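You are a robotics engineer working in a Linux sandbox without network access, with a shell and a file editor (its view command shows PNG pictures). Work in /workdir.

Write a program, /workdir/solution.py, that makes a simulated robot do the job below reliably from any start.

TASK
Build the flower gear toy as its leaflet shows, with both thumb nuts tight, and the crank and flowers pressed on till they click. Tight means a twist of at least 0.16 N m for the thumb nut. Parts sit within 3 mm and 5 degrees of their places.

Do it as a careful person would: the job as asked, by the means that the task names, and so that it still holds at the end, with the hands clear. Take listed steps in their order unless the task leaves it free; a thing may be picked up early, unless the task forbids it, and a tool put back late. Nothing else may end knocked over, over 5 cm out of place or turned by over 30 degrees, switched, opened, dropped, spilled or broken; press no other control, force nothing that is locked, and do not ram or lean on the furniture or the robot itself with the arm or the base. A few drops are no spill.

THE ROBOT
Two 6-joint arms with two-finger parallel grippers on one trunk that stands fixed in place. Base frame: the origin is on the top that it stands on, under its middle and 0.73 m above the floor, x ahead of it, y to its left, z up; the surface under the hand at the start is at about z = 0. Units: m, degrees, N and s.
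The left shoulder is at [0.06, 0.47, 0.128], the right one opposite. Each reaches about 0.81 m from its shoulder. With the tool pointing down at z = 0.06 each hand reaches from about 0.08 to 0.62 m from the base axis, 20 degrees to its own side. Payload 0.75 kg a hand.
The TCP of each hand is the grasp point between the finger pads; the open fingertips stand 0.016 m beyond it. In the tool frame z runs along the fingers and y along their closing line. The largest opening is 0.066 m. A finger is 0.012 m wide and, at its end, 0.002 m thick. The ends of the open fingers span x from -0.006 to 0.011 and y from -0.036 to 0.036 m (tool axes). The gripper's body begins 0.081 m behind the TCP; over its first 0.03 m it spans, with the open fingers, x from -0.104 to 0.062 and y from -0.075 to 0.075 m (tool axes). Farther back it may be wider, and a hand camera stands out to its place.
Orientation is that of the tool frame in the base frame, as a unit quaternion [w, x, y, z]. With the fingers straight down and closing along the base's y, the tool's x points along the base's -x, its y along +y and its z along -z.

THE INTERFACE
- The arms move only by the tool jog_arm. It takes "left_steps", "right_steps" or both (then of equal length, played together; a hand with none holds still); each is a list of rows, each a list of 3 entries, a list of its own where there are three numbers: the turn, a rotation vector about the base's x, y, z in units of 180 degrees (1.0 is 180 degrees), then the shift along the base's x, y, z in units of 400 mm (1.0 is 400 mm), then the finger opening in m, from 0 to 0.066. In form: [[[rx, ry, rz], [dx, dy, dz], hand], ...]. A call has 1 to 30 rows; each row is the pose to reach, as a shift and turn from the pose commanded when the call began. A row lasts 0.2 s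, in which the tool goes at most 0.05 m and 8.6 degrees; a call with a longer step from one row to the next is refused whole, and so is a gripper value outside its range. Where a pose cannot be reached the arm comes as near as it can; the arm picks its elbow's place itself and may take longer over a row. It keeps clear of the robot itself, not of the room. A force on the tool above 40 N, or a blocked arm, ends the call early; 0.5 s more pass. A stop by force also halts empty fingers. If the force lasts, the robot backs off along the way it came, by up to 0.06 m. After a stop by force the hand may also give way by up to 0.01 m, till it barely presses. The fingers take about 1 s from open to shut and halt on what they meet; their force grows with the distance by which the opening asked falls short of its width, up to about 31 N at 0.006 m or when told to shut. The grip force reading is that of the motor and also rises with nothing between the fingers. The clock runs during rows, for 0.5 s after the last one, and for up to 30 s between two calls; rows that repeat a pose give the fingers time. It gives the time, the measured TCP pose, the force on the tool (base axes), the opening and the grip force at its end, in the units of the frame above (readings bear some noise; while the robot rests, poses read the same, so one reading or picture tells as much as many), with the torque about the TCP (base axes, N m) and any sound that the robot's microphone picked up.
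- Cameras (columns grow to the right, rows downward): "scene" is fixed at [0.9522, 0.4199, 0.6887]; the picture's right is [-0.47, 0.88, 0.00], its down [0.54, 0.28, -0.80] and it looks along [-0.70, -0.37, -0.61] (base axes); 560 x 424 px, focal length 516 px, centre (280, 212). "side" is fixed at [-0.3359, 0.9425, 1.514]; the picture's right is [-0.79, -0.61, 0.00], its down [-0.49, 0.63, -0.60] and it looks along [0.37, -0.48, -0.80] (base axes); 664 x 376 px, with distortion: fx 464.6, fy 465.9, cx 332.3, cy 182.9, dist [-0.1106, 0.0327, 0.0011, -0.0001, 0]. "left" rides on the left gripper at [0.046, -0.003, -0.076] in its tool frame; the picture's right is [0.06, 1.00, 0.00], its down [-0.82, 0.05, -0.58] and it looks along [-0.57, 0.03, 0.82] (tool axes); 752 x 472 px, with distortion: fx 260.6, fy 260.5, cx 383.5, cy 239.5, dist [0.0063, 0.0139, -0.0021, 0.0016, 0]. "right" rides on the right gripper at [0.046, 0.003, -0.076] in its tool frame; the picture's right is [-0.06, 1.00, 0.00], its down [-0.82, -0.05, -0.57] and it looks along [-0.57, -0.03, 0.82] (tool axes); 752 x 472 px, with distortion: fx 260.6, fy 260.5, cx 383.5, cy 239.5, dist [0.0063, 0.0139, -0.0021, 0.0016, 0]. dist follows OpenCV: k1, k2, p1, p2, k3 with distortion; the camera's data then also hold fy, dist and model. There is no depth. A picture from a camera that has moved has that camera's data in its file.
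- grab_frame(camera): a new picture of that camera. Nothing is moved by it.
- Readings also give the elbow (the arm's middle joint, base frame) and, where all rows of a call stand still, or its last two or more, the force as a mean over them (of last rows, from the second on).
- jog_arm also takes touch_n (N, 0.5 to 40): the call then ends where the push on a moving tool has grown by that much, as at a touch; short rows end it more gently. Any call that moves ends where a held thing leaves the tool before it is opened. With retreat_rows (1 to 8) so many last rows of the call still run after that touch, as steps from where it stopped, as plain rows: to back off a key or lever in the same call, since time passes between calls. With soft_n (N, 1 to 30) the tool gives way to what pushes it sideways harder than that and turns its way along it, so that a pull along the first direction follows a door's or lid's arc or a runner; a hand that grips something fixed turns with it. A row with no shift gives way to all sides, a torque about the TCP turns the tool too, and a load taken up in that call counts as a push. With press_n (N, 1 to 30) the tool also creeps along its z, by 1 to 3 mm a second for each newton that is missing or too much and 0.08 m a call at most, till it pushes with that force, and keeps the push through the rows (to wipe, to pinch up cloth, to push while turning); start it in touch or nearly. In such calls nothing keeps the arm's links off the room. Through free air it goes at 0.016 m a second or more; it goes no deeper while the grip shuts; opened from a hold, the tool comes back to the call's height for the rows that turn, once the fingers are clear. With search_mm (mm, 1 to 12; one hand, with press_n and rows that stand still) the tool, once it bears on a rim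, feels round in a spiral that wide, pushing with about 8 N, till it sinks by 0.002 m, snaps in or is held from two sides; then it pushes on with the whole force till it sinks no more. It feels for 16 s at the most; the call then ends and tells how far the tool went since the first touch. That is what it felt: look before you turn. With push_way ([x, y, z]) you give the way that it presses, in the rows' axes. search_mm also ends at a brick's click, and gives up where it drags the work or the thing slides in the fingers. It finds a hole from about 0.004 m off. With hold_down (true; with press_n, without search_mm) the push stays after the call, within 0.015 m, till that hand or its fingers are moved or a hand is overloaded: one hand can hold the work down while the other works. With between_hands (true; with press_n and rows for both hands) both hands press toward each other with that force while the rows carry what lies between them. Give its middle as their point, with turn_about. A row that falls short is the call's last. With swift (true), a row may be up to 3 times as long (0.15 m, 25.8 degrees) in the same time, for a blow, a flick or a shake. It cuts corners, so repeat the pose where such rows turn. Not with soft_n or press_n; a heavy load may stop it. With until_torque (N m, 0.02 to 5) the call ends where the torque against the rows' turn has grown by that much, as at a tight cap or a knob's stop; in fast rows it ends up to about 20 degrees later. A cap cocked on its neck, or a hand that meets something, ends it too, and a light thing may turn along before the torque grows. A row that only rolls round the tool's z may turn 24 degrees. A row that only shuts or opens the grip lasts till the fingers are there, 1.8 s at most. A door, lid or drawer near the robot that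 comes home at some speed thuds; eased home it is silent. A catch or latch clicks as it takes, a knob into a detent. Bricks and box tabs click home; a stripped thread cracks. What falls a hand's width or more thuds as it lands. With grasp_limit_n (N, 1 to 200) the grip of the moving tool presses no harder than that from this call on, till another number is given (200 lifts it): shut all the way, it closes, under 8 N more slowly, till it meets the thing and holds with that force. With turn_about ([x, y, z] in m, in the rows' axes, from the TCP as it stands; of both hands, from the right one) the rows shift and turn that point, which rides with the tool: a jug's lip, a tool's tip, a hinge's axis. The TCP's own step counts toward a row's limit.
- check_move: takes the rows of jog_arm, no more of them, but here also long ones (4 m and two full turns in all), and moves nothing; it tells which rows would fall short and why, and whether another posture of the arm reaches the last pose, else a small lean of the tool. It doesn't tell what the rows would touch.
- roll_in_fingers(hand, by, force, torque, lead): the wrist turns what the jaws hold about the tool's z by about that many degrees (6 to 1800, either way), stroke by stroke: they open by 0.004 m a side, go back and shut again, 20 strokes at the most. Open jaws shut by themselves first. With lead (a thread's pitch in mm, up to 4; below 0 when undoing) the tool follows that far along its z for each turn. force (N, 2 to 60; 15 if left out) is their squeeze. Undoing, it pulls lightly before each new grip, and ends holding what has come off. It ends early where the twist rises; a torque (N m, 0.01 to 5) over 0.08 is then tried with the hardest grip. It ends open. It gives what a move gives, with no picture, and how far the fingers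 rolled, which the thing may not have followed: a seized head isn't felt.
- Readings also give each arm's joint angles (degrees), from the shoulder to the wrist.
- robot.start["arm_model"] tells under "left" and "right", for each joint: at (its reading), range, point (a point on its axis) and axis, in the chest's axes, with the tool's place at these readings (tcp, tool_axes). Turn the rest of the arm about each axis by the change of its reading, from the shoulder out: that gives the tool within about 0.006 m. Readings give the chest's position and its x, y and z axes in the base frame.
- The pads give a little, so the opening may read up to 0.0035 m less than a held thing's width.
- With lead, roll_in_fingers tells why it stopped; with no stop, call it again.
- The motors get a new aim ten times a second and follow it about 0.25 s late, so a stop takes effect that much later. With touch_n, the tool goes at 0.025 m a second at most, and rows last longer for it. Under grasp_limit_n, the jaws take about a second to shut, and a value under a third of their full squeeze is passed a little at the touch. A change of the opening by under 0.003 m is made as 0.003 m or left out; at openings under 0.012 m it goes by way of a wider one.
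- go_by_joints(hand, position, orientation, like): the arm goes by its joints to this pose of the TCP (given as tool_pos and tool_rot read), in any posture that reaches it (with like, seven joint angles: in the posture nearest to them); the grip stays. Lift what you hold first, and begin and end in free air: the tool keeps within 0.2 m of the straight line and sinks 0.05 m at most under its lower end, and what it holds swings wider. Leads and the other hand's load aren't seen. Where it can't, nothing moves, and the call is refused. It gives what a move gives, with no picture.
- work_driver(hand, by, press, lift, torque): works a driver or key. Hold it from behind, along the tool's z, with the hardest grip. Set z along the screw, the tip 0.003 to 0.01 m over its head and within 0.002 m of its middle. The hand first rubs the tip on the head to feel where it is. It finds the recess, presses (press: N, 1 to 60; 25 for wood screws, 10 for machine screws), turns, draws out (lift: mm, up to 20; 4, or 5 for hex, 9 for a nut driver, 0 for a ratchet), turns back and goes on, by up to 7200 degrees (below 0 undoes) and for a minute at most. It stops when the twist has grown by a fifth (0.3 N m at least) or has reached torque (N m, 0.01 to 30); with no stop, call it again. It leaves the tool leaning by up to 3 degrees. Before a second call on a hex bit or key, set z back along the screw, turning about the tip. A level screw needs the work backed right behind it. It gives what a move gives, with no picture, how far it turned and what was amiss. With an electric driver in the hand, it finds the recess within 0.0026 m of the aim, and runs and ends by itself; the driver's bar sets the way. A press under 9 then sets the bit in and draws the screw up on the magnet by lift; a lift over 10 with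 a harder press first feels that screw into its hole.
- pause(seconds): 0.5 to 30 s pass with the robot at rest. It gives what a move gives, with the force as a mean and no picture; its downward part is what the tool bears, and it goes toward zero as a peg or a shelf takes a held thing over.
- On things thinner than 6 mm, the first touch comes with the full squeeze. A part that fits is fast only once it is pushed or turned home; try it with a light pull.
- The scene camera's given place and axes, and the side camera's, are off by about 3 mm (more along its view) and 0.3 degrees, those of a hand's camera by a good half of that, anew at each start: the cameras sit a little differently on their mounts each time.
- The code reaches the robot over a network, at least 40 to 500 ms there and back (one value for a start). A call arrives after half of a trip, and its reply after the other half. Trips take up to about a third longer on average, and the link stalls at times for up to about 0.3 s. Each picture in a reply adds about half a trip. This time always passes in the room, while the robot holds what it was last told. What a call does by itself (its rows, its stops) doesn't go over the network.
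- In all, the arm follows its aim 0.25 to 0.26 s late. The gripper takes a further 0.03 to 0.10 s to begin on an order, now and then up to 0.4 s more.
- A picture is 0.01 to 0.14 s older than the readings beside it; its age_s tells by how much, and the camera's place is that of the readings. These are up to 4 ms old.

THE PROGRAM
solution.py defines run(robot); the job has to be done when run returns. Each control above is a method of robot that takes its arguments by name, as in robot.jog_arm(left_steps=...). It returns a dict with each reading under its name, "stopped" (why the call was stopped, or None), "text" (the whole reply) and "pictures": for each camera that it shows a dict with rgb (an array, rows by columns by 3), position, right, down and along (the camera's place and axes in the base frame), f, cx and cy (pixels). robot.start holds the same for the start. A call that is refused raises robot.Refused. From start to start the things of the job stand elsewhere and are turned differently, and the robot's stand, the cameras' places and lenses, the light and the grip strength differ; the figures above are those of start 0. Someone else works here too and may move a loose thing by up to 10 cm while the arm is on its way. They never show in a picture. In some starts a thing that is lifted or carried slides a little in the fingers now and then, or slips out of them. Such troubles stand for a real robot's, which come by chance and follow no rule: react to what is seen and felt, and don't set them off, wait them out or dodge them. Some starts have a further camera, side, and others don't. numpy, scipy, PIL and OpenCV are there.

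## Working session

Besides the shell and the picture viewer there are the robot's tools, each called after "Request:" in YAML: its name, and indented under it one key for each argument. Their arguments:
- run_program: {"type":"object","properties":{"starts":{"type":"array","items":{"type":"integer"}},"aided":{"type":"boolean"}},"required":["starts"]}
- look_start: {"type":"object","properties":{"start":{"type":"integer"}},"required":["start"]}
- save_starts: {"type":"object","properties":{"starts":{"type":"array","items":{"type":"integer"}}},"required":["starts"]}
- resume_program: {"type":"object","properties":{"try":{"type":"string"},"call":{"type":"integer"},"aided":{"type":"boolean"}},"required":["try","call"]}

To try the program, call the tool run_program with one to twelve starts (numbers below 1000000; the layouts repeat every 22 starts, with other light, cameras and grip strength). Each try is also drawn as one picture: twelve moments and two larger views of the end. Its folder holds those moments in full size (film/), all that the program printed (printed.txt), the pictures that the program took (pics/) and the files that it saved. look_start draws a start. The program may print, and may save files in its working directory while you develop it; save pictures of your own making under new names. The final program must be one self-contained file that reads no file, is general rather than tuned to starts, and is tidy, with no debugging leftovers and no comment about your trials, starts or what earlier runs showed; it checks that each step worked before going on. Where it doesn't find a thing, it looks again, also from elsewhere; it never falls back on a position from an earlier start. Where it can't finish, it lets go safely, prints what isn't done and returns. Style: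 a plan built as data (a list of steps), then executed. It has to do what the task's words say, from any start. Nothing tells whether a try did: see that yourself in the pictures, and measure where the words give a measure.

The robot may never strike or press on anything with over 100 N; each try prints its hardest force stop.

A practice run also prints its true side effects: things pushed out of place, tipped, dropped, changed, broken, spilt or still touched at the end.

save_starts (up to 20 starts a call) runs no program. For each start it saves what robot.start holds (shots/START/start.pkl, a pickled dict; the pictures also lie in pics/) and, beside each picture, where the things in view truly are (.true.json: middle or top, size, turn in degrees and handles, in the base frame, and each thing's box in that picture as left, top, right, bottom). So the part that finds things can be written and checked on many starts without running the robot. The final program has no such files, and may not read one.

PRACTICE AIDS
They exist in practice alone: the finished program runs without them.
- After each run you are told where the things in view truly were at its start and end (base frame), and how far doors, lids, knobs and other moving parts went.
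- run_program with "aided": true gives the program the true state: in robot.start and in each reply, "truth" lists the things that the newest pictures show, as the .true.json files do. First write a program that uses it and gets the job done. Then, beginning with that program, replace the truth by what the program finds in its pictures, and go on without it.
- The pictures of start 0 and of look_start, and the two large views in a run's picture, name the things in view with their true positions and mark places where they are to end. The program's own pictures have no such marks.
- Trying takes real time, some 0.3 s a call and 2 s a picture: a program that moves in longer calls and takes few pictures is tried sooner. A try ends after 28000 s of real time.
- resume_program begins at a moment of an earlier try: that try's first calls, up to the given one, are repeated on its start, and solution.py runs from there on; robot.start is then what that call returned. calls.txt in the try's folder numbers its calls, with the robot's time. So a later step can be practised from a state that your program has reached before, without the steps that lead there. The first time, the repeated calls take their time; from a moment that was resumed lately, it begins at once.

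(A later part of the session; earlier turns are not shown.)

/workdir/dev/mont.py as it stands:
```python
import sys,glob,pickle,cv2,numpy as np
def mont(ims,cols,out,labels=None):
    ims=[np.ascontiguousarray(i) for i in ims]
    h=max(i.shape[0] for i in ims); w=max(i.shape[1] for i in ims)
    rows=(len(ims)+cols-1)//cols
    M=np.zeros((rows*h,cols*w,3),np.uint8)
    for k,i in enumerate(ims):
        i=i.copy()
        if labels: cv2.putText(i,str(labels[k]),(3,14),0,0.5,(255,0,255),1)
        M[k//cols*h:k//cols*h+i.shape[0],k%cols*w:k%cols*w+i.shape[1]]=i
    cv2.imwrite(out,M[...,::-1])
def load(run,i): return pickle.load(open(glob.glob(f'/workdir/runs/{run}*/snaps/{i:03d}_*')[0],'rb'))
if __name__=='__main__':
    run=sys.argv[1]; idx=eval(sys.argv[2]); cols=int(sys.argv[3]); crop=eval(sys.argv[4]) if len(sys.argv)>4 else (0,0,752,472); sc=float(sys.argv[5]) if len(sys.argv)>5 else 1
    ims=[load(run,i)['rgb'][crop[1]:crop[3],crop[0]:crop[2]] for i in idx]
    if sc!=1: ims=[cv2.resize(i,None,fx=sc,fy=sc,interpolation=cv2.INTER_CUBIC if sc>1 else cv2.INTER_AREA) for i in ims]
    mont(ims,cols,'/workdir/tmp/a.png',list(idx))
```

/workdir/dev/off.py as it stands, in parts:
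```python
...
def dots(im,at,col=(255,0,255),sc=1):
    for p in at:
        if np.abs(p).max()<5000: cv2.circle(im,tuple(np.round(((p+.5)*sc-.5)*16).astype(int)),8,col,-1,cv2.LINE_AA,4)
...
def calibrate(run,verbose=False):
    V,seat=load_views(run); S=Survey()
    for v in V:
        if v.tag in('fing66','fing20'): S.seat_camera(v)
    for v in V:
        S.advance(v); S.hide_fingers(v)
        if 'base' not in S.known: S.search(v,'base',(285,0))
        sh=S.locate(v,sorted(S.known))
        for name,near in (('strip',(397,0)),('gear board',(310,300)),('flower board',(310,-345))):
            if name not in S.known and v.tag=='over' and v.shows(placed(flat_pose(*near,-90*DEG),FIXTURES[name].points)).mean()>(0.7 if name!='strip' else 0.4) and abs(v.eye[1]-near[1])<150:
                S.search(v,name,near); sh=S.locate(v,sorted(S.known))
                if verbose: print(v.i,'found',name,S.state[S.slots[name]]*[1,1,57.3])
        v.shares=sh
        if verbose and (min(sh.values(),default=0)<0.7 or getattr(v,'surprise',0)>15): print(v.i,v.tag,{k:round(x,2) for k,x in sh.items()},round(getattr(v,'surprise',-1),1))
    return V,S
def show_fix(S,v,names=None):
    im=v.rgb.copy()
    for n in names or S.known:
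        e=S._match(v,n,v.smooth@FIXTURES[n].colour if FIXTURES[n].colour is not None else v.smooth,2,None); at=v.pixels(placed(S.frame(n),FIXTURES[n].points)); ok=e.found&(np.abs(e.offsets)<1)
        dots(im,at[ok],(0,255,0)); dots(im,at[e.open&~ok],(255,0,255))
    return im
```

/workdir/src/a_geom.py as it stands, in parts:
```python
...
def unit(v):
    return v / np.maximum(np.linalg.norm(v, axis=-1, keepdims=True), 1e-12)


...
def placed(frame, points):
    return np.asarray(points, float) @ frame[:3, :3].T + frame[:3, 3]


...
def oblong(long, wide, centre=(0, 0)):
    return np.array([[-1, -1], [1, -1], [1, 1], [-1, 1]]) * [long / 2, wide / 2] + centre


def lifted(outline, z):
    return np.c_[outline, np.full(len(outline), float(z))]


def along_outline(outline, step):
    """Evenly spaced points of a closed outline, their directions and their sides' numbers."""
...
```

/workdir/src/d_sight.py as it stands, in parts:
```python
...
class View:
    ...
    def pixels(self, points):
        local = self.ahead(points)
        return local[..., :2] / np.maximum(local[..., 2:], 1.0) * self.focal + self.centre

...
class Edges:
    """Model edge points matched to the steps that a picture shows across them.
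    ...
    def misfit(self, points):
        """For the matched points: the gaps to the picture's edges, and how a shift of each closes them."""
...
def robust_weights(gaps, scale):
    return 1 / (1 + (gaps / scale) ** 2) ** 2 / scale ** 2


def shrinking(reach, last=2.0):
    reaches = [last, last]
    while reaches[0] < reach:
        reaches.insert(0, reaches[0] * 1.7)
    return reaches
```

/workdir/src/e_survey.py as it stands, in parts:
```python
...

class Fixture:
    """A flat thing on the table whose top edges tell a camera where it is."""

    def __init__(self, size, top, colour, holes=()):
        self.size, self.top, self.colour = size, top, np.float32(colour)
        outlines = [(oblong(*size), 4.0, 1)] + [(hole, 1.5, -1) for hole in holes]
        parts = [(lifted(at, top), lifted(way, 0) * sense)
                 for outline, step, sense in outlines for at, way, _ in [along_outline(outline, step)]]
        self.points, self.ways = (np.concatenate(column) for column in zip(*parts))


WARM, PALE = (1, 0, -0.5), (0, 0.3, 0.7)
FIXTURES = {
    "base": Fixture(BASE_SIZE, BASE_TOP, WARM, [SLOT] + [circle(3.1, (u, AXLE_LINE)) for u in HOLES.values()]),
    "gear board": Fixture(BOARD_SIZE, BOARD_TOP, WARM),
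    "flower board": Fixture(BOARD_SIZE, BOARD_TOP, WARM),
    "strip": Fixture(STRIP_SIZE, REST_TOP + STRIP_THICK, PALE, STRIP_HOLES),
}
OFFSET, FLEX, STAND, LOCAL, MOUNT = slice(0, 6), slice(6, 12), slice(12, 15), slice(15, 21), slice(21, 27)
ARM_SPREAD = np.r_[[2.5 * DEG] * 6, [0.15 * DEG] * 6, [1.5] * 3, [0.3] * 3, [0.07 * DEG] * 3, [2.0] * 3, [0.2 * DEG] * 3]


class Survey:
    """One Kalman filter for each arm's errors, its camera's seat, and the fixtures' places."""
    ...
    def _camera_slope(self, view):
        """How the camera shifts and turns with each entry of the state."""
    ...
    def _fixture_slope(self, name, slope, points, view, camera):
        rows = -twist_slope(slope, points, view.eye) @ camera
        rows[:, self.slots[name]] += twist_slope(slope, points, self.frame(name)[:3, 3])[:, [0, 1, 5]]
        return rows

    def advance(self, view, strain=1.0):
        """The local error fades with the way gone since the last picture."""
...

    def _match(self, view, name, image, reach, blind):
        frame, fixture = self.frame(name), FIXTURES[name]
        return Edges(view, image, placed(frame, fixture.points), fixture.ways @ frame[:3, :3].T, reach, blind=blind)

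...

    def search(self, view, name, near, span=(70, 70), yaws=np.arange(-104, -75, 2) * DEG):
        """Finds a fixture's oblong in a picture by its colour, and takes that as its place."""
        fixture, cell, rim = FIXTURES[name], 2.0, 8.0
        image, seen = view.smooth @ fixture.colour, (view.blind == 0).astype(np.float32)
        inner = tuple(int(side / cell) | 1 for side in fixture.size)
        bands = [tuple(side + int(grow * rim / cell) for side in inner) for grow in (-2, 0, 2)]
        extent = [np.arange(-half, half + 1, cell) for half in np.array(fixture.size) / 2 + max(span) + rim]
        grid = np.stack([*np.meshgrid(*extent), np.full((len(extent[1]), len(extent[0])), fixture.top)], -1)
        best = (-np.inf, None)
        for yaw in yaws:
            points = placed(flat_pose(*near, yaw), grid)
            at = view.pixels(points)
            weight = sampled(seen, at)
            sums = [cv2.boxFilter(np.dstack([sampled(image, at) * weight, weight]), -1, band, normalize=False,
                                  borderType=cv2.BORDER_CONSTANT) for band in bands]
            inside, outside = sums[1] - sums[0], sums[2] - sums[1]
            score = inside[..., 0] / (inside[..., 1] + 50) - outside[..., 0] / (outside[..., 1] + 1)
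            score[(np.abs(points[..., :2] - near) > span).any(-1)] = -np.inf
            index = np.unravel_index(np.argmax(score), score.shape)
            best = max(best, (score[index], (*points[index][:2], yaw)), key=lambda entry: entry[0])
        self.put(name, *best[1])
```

View /workdir/tmp/a.png

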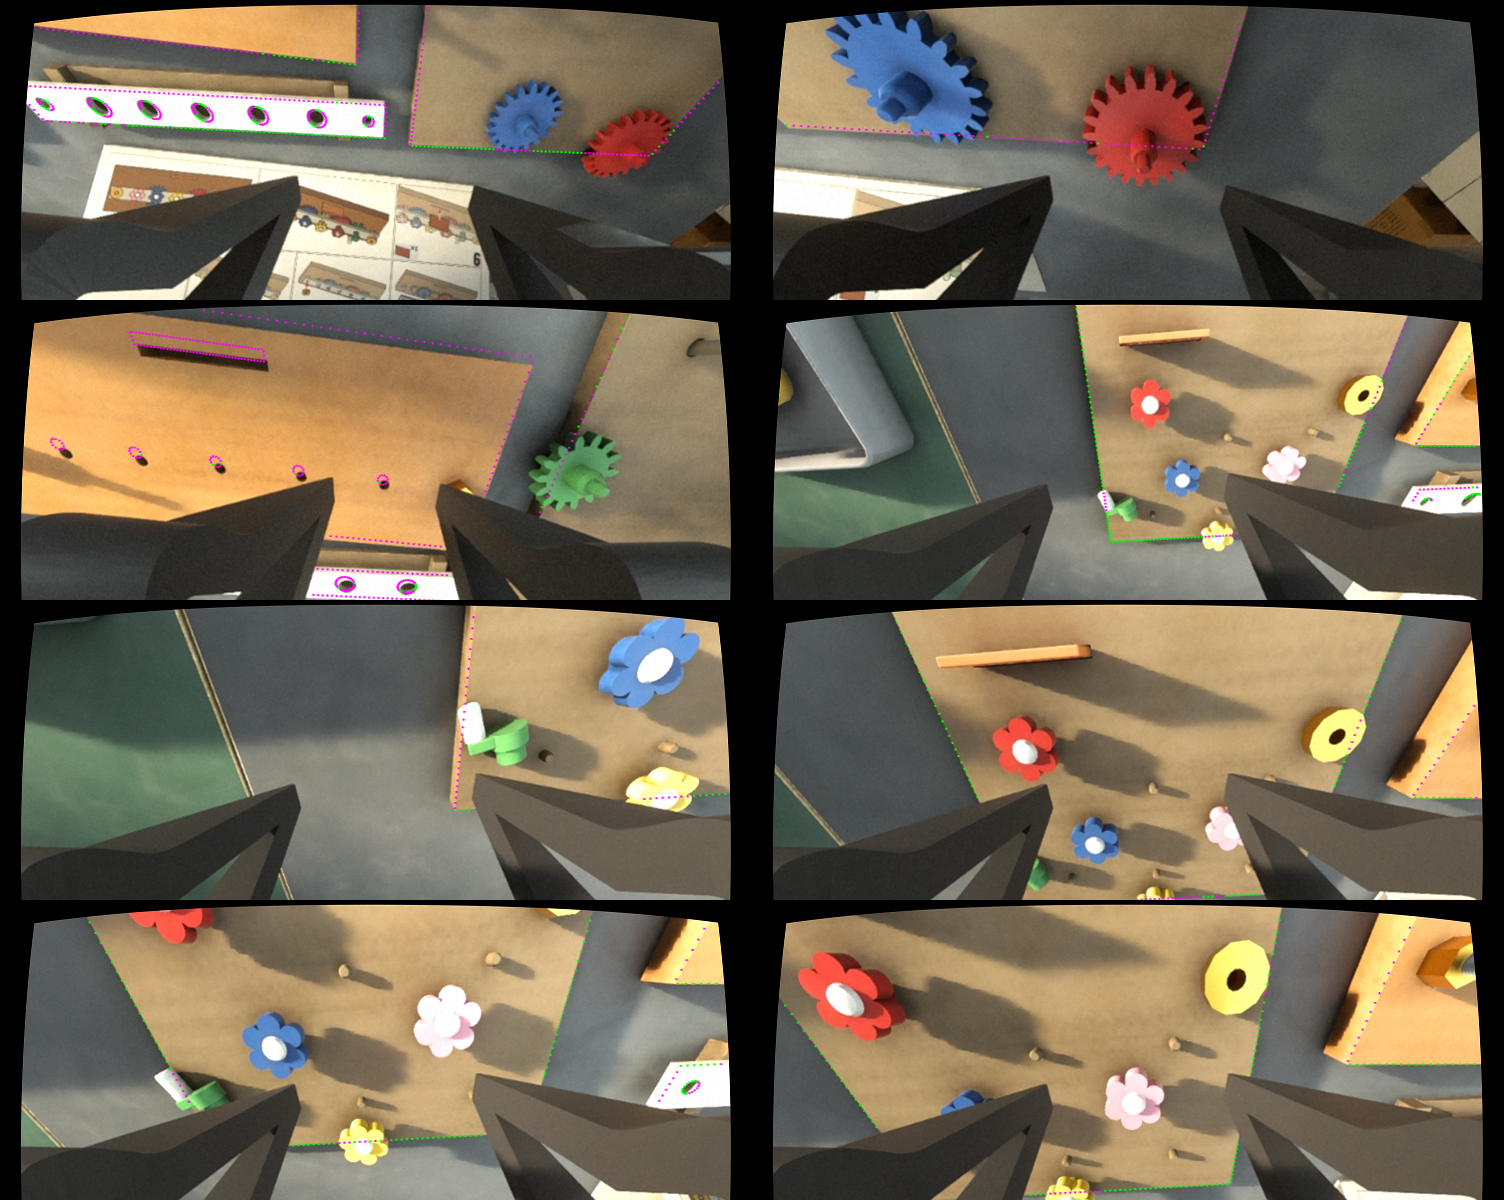

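```bash
cd /workdir; python3 - <<'E'
s=open('src/e_survey.py').read()
a=s.index('class Fixture:'); b=s.index('WARM, PALE')
s=s[:a]+'''class Fixture:
    """A flat thing on the table whose edges tell a camera where it is."""

    def __init__(self, size, foot, top, colour, holes=()):
        self.size, self.top, self.colour = size, top, np.float32(colour)
        outlines = [(oblong(*size), 4.0, 1)] + [(hole, 1.5, -1) for hole in holes]
        parts = [(lifted(at, top), lifted(way, 0) * sense, np.full(len(at), (top - foot) * (sense > 0)))
                 for outline, step, sense in outlines for at, way, _ in [along_outline(outline, step)]]
        self.points, self.ways, self.drops = (np.concatenate(column) for column in zip(*parts))

    def edges(self, view, frame):
        """Edge points with their directions and numbers. A side face in view shows at its top or at its foot."""
        points, ways = placed(frame, self.points), self.ways @ frame[:3, :3].T
        feet = points - self.drops[:, None] * Z
        faced = (self.drops > 0) & ((np.cross(ways, Z) * (view.eye - points)).sum(1) > 0)
        along = unit(view.pixels(points + 0.1 * ways) - view.pixels(points))
        apart = np.abs((along[:, ::-1] * [-1, 1] * (view.pixels(feet) - view.pixels(points))).sum(1))
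        tops, both = np.flatnonzero(~faced | (apart > 4) | (apart < 0.5)), np.flatnonzero(faced & (apart > 4))
        numbers = np.r_[tops, both]
        return np.r_[self.points[tops], self.points[both] - self.drops[both, None] * Z], self.ways[numbers], numbers


'''+s[b:]
s=s.replace("WARM, PALE = (1, 0, -0.5)","WARM, PALE = (1, 0, -0.7)")
s=s.replace("Fixture(BASE_SIZE, BASE_TOP","Fixture(BASE_SIZE, 0, BASE_TOP").replace("Fixture(BOARD_SIZE, BOARD_TOP","Fixture(BOARD_SIZE, 0, BOARD_TOP").replace("Fixture(STRIP_SIZE, REST_TOP +","Fixture(STRIP_SIZE, REST_TOP, REST_TOP +")
a=s.index('    def _match('); b=s.index('    def search(')
s=s[:a]+'''    def _match(self, view, name, reach, blind):
        frame, fixture = self.frame(name), FIXTURES[name]
        points, ways, numbers = fixture.edges(view, frame)
        edges = Edges(view, view.smooth @ fixture.colour, placed(frame, points), ways @ frame[:3, :3].T, reach, blind=blind)
        return edges, points, numbers

    def _reach(self, view, name, blind):
        """How far from the model its edges may lie in the picture; None if too little of it is in view."""
        edges, points, _ = self._match(view, name, 2, blind)
        if edges.open.sum() < 20:
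            return None
        edges.found = edges.open
        _, slope, points = edges.misfit(placed(self.frame(name), points))
        rows = self._fixture_slope(name, slope, points, view, self._camera_slope(view))
        return float(np.clip(3 * np.sqrt(np.percentile(((rows @ self.cover) * rows).sum(1), 75)), 3, 30))

    def _share(self, view, name, blind):
        edges, _, numbers = self._match(view, name, 2, blind)
        return len(set(numbers[edges.found & (np.abs(edges.offsets) < 1)])) / max(len(set(numbers[edges.open])), 1)

    def locate(self, view, names, blind=None):
        """Fits the fixtures' edges in a picture. Tells for each one in view whether it did fit."""
        reaches = {name: reach for name in names for reach in [self._reach(view, name, blind)] if reach}
        if not reaches:
            return {}
        before, prior = self.state.copy(), np.linalg.inv(self.cover)
        for reach in shrinking(max(reaches.values())):
            matches = {name: self._match(view, name, reach, blind) for name in reaches}
            for _ in range(3):
                camera = self._camera_slope(view)
                information, pull = prior.copy(), prior @ (before - self.state)
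                for name, (edges, points, _) in matches.items():
                    gaps, slope, points = edges.misfit(placed(self.frame(name), points))
                    rows = self._fixture_slope(name, slope, points, view, camera)
                    weighted = rows.T * robust_weights(gaps, reach / 2.5) * np.minimum(edges.strength[edges.found] / 12, 1)
                    information += weighted @ rows
                    pull += weighted @ gaps
                self.state += np.linalg.solve(information, pull)
            self._camera_slope(view)
        shares = {name: self._share(view, name, blind) for name in reaches}
        view.surprise, view.shares = float((self.state - before) @ prior @ (self.state - before)), shares
        worst = min(shares, key=shares.get)
        if shares[worst] > 0.5:
            self.cover = np.linalg.inv(information)
            return dict.fromkeys(shares, True)
        self.state = before
        self._camera_slope(view)
        return {worst: False, **self.locate(view, set(reaches) - {worst}, blind)}

'''+s[b:]
open('src/e_survey.py','w').write(s)
s=open('dev/off.py').read()
s=s.replace("        v.shares=sh\n","        v.fixed={n:S.frame(n) for n in S.known}\n")
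s=s.replace("(min(sh.values(),default=0)<0.7 or","(not all(sh.values()) or min(getattr(v,'shares',{}).values(),default=0)<0.7 or").replace("{k:round(x,2) for k,x in sh.items()}","sh,{k:round(x,2) for k,x in getattr(v,'shares',{}).items()}")
a=s.index('def show_fix')
s=s[:a]+'''def show_fix(S,v,names=None):
    im=v.rgb.copy()
    for n,F in v.fixed.items():
        p,w,_=FIXTURES[n].edges(v,F); e=Edges(v,v.smooth@FIXTURES[n].colour,placed(F,p),w@F[:3,:3].T,2); at=v.pixels(placed(F,p)); ok=e.found&(np.abs(e.offsets)<1)
        dots(im,at[ok],(0,255,0)); dots(im,at[e.open&~ok],(255,0,255))
    return im
def second_pass(V,S):
    for v in V: S.advance(v); S.locate(v,sorted(S.known)); v.fixed={n:S.frame(n) for n in S.known}
'''
open('dev/off.py','w').write(s)
E
cat > tmp/t9.py <<'E'
import sys; sys.path[:0]=['dev']
from off import *
for run in ('009_start16','009_start23','009_start12','009_start18'):
    V,S=calibrate(run,True); second_pass(V,S); print(run,np.mean([getattr(v,'surprise',0) for v in V]))
    for v in V: v.smooth=None
    pickle.dump((V,S),open(f'tmp/{run}.pkl','wb'))
E
python3 tmp/t9.py; python3 dev/mont.py 009_start12 "list(range(23,26))+list(range(42,54))" 3 "(130,0,620,240)" 1.3
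```

```text
0 found strip [401.6   -7.96 -88.12]
6 found gear board [302.36 295.13 -85.2 ]
19 yellow-hub-gear {'base': False, 'gear board': True} {'gear board': 0.79} 0.1
24 pink-hub-gear {'base': True, 'gear board': True} {'base': 0.52, 'gear board': 0.81} 0.6
29 fing6 {'base': True, 'gear board': True, 'strip': True} {'base': 1.0, 'gear board': 0.94, 'strip': 0.62} 1.4
30 fing0 {'base': True, 'gear board': True, 'strip': True} {'base': 1.0, 'gear board': 0.91, 'strip': 0.67} 4.5
32 over {'base': True, 'gear board': True, 'strip': True} {'base': 0.99, 'gear board': 0.67, 'strip': 0.99} 4.2
37 found flower board [ 309.79 -341.95  -90.19]
41 over {'base': True, 'flower board': True} {'base': 0.65, 'flower board': 0.95} 5.7
66 fing6 {'base': True, 'flower board': True, 'gear board': True, 'strip': True} {'base': 0.98, 'flower board': 0.9, 'gear board': 0.53, 'strip': 1.0} 2.6
67 fing0 {'base': True, 'flower board': True, 'gear board': True, 'strip': True} {'base': 0.98, 'flower board': 0.93, 'gear board': 0.55, 'strip': 1.0} 3.9
009_start16 1.5734750963063906
0 found strip [396.81 -11.56 -90.56]
4 found gear board [310.7  283.66 -90.64]
9 over {'base': True, 'gear board': True, 'strip': True} {'base': 1.0, 'gear board': 0.65, 'strip': 0.99} 0.7
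10 over {'base': False, 'gear board': True} {'gear board': 0.54} 4.2
12 green-hub-gear {'base': True, 'gear board': True, 'strip': True} {'base': 1.0, 'gear board': 0.6, 'strip': 0.91} 2.6
14 red-hub-gear {'gear board': True} {'gear board': 0.57} 1.9
15 red-hub-gear {'gear board': True, 'strip': True} {'gear board': 0.68, 'strip': 1.0} 4.1
16 red-hub-gear {'gear board': True} {'gear board': 0.64} 0.6
19 yellow-hub-gear {'base': False, 'gear board': True} {'gear board': 0.7} 0.6
21 blue-hub-gear {'gear board': True, 'strip': True} {'gear board': 0.65, 'strip': 1.0} 1.2
22 blue-hub-gear {'gear board': True, 'strip': True} {'gear board': 0.67, 'strip': 1.0} 1.4
26 fing66 {'base': True, 'gear board': True, 'strip': True} {'base': 1.0, 'gear board': 0.52, 'strip': 0.9} 0.7
27 fing40 {'base': True, 'gear board': True, 'strip': True} {'base': 1.0, 'gear board': 0.57, 'strip': 0.86} 2.8
28 fing20 {'base': True, 'gear board': True, 'strip': True} {'base': 1.0, 'gear board': 0.61, 'strip': 0.8} 2.9
29 fing6 {'base': True, 'gear board': True, 'strip': True} {'base': 1.0, 'gear board': 0.59, 'strip': 0.91} 1.9
30 fing0 {'base': True, 'gear board': True} {'base': 1.0, 'gear board': 0.56} 1.9
31 over {'base': True, 'gear board': True, 'strip': True} {'base': 0.99, 'gear board': 0.53, 'strip': 0.83} 1.1
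32 over {'gear board': False, 'strip': True, 'base': True} {'strip': 0.86, 'base': 0.99} 0.8
34 over {'gear board': False, 'strip': True, 'base': True} {'strip': 0.84, 'base': 0.99} 7.2
35 found flower board [ 317.19 -367.37  -89.59]
36 over {'base': True, 'flower board': True, 'gear board': True, 'strip': True} {'base': 0.97, 'flower board': 0.96, 'gear board': 0.7, 'strip': 0.8} 5.3
45 red-flower {'base': True, 'flower board': True} {'base': 0.66, 'flower board': 0.77} 2.1
63 fing6 {'gear board': False, 'strip': True, 'base': True, 'flower board': True} {'strip': 0.85, 'base': 0.95, 'flower board': 1.0} 3.7
64 fing0 {'gear board': False, 'strip': True, 'base': True, 'flower board': True} {'strip': 0.78, 'base': 0.97, 'flower board': 1.0} 2.2
009_start23 1.8657744270746823
0 found strip [390.85 -23.04 -89.74]
4 found gear board [305.2  273.9  -91.89]
10 over {'base': True, 'gear board': True, 'strip': True} {'base': 0.62, 'gear board': 0.8, 'strip': 0.97} 0.8
12 green-hub-gear {'base': True, 'gear board': True, 'strip': True} {'base': 1.0, 'gear board': 0.69, 'strip': 1.0} 0.8
14 red-hub-gear {'gear board': True} {'gear board': 0.68} 0.3
19 yellow-hub-gear {'base': True, 'gear board': True} {'base': 0.52, 'gear board': 0.84} 0.2
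35 found flower board [ 318.75 -339.48  -89.59]
42 green-crank {'base': False, 'flower board': True} {'flower board': 0.94} 4.0
009_start12 1.9654348001442214
0 found strip [402.5  -40.9  -84.01]
4 found gear board [312.3  290.33 -90.21]
10 over {'base': True, 'gear board': True, 'strip': True} {'base': 0.65, 'gear board': 0.88, 'strip': 0.95} 4.6
14 red-hub-gear {'gear board': True} {'gear board': 0.66} 0.6
19 yellow-hub-gear {'base': True, 'gear board': True} {'base': 0.54, 'gear board': 0.86} 0.5
35 found flower board [ 306.98 -355.08  -90.24]
36 over {'base': True, 'flower board': True, 'gear board': True, 'strip': True} {'base': 0.98, 'flower board': 0.91, 'gear board': 0.73, 'strip': 1.0} 15.9
38 over {'base': True, 'flower board': True} {'base': 0.98, 'flower board': 0.91} 18.0
39 over {'base': True, 'flower board': True, 'strip': True} {'base': 0.97, 'flower board': 0.89, 'strip': 0.99} 25.2
41 over {'base': True, 'flower board': True} {'base': 0.67, 'flower board': 0.99} 16.1
43 green-crank {'flower board': True, 'strip': True} {'flower board': 0.88, 'strip': 1.0} 15.3
45 red-flower {'base': True, 'flower board': True} {'base': 0.53, 'flower board': 0.88} 11.2
009_start18 3.3408657138139435
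```

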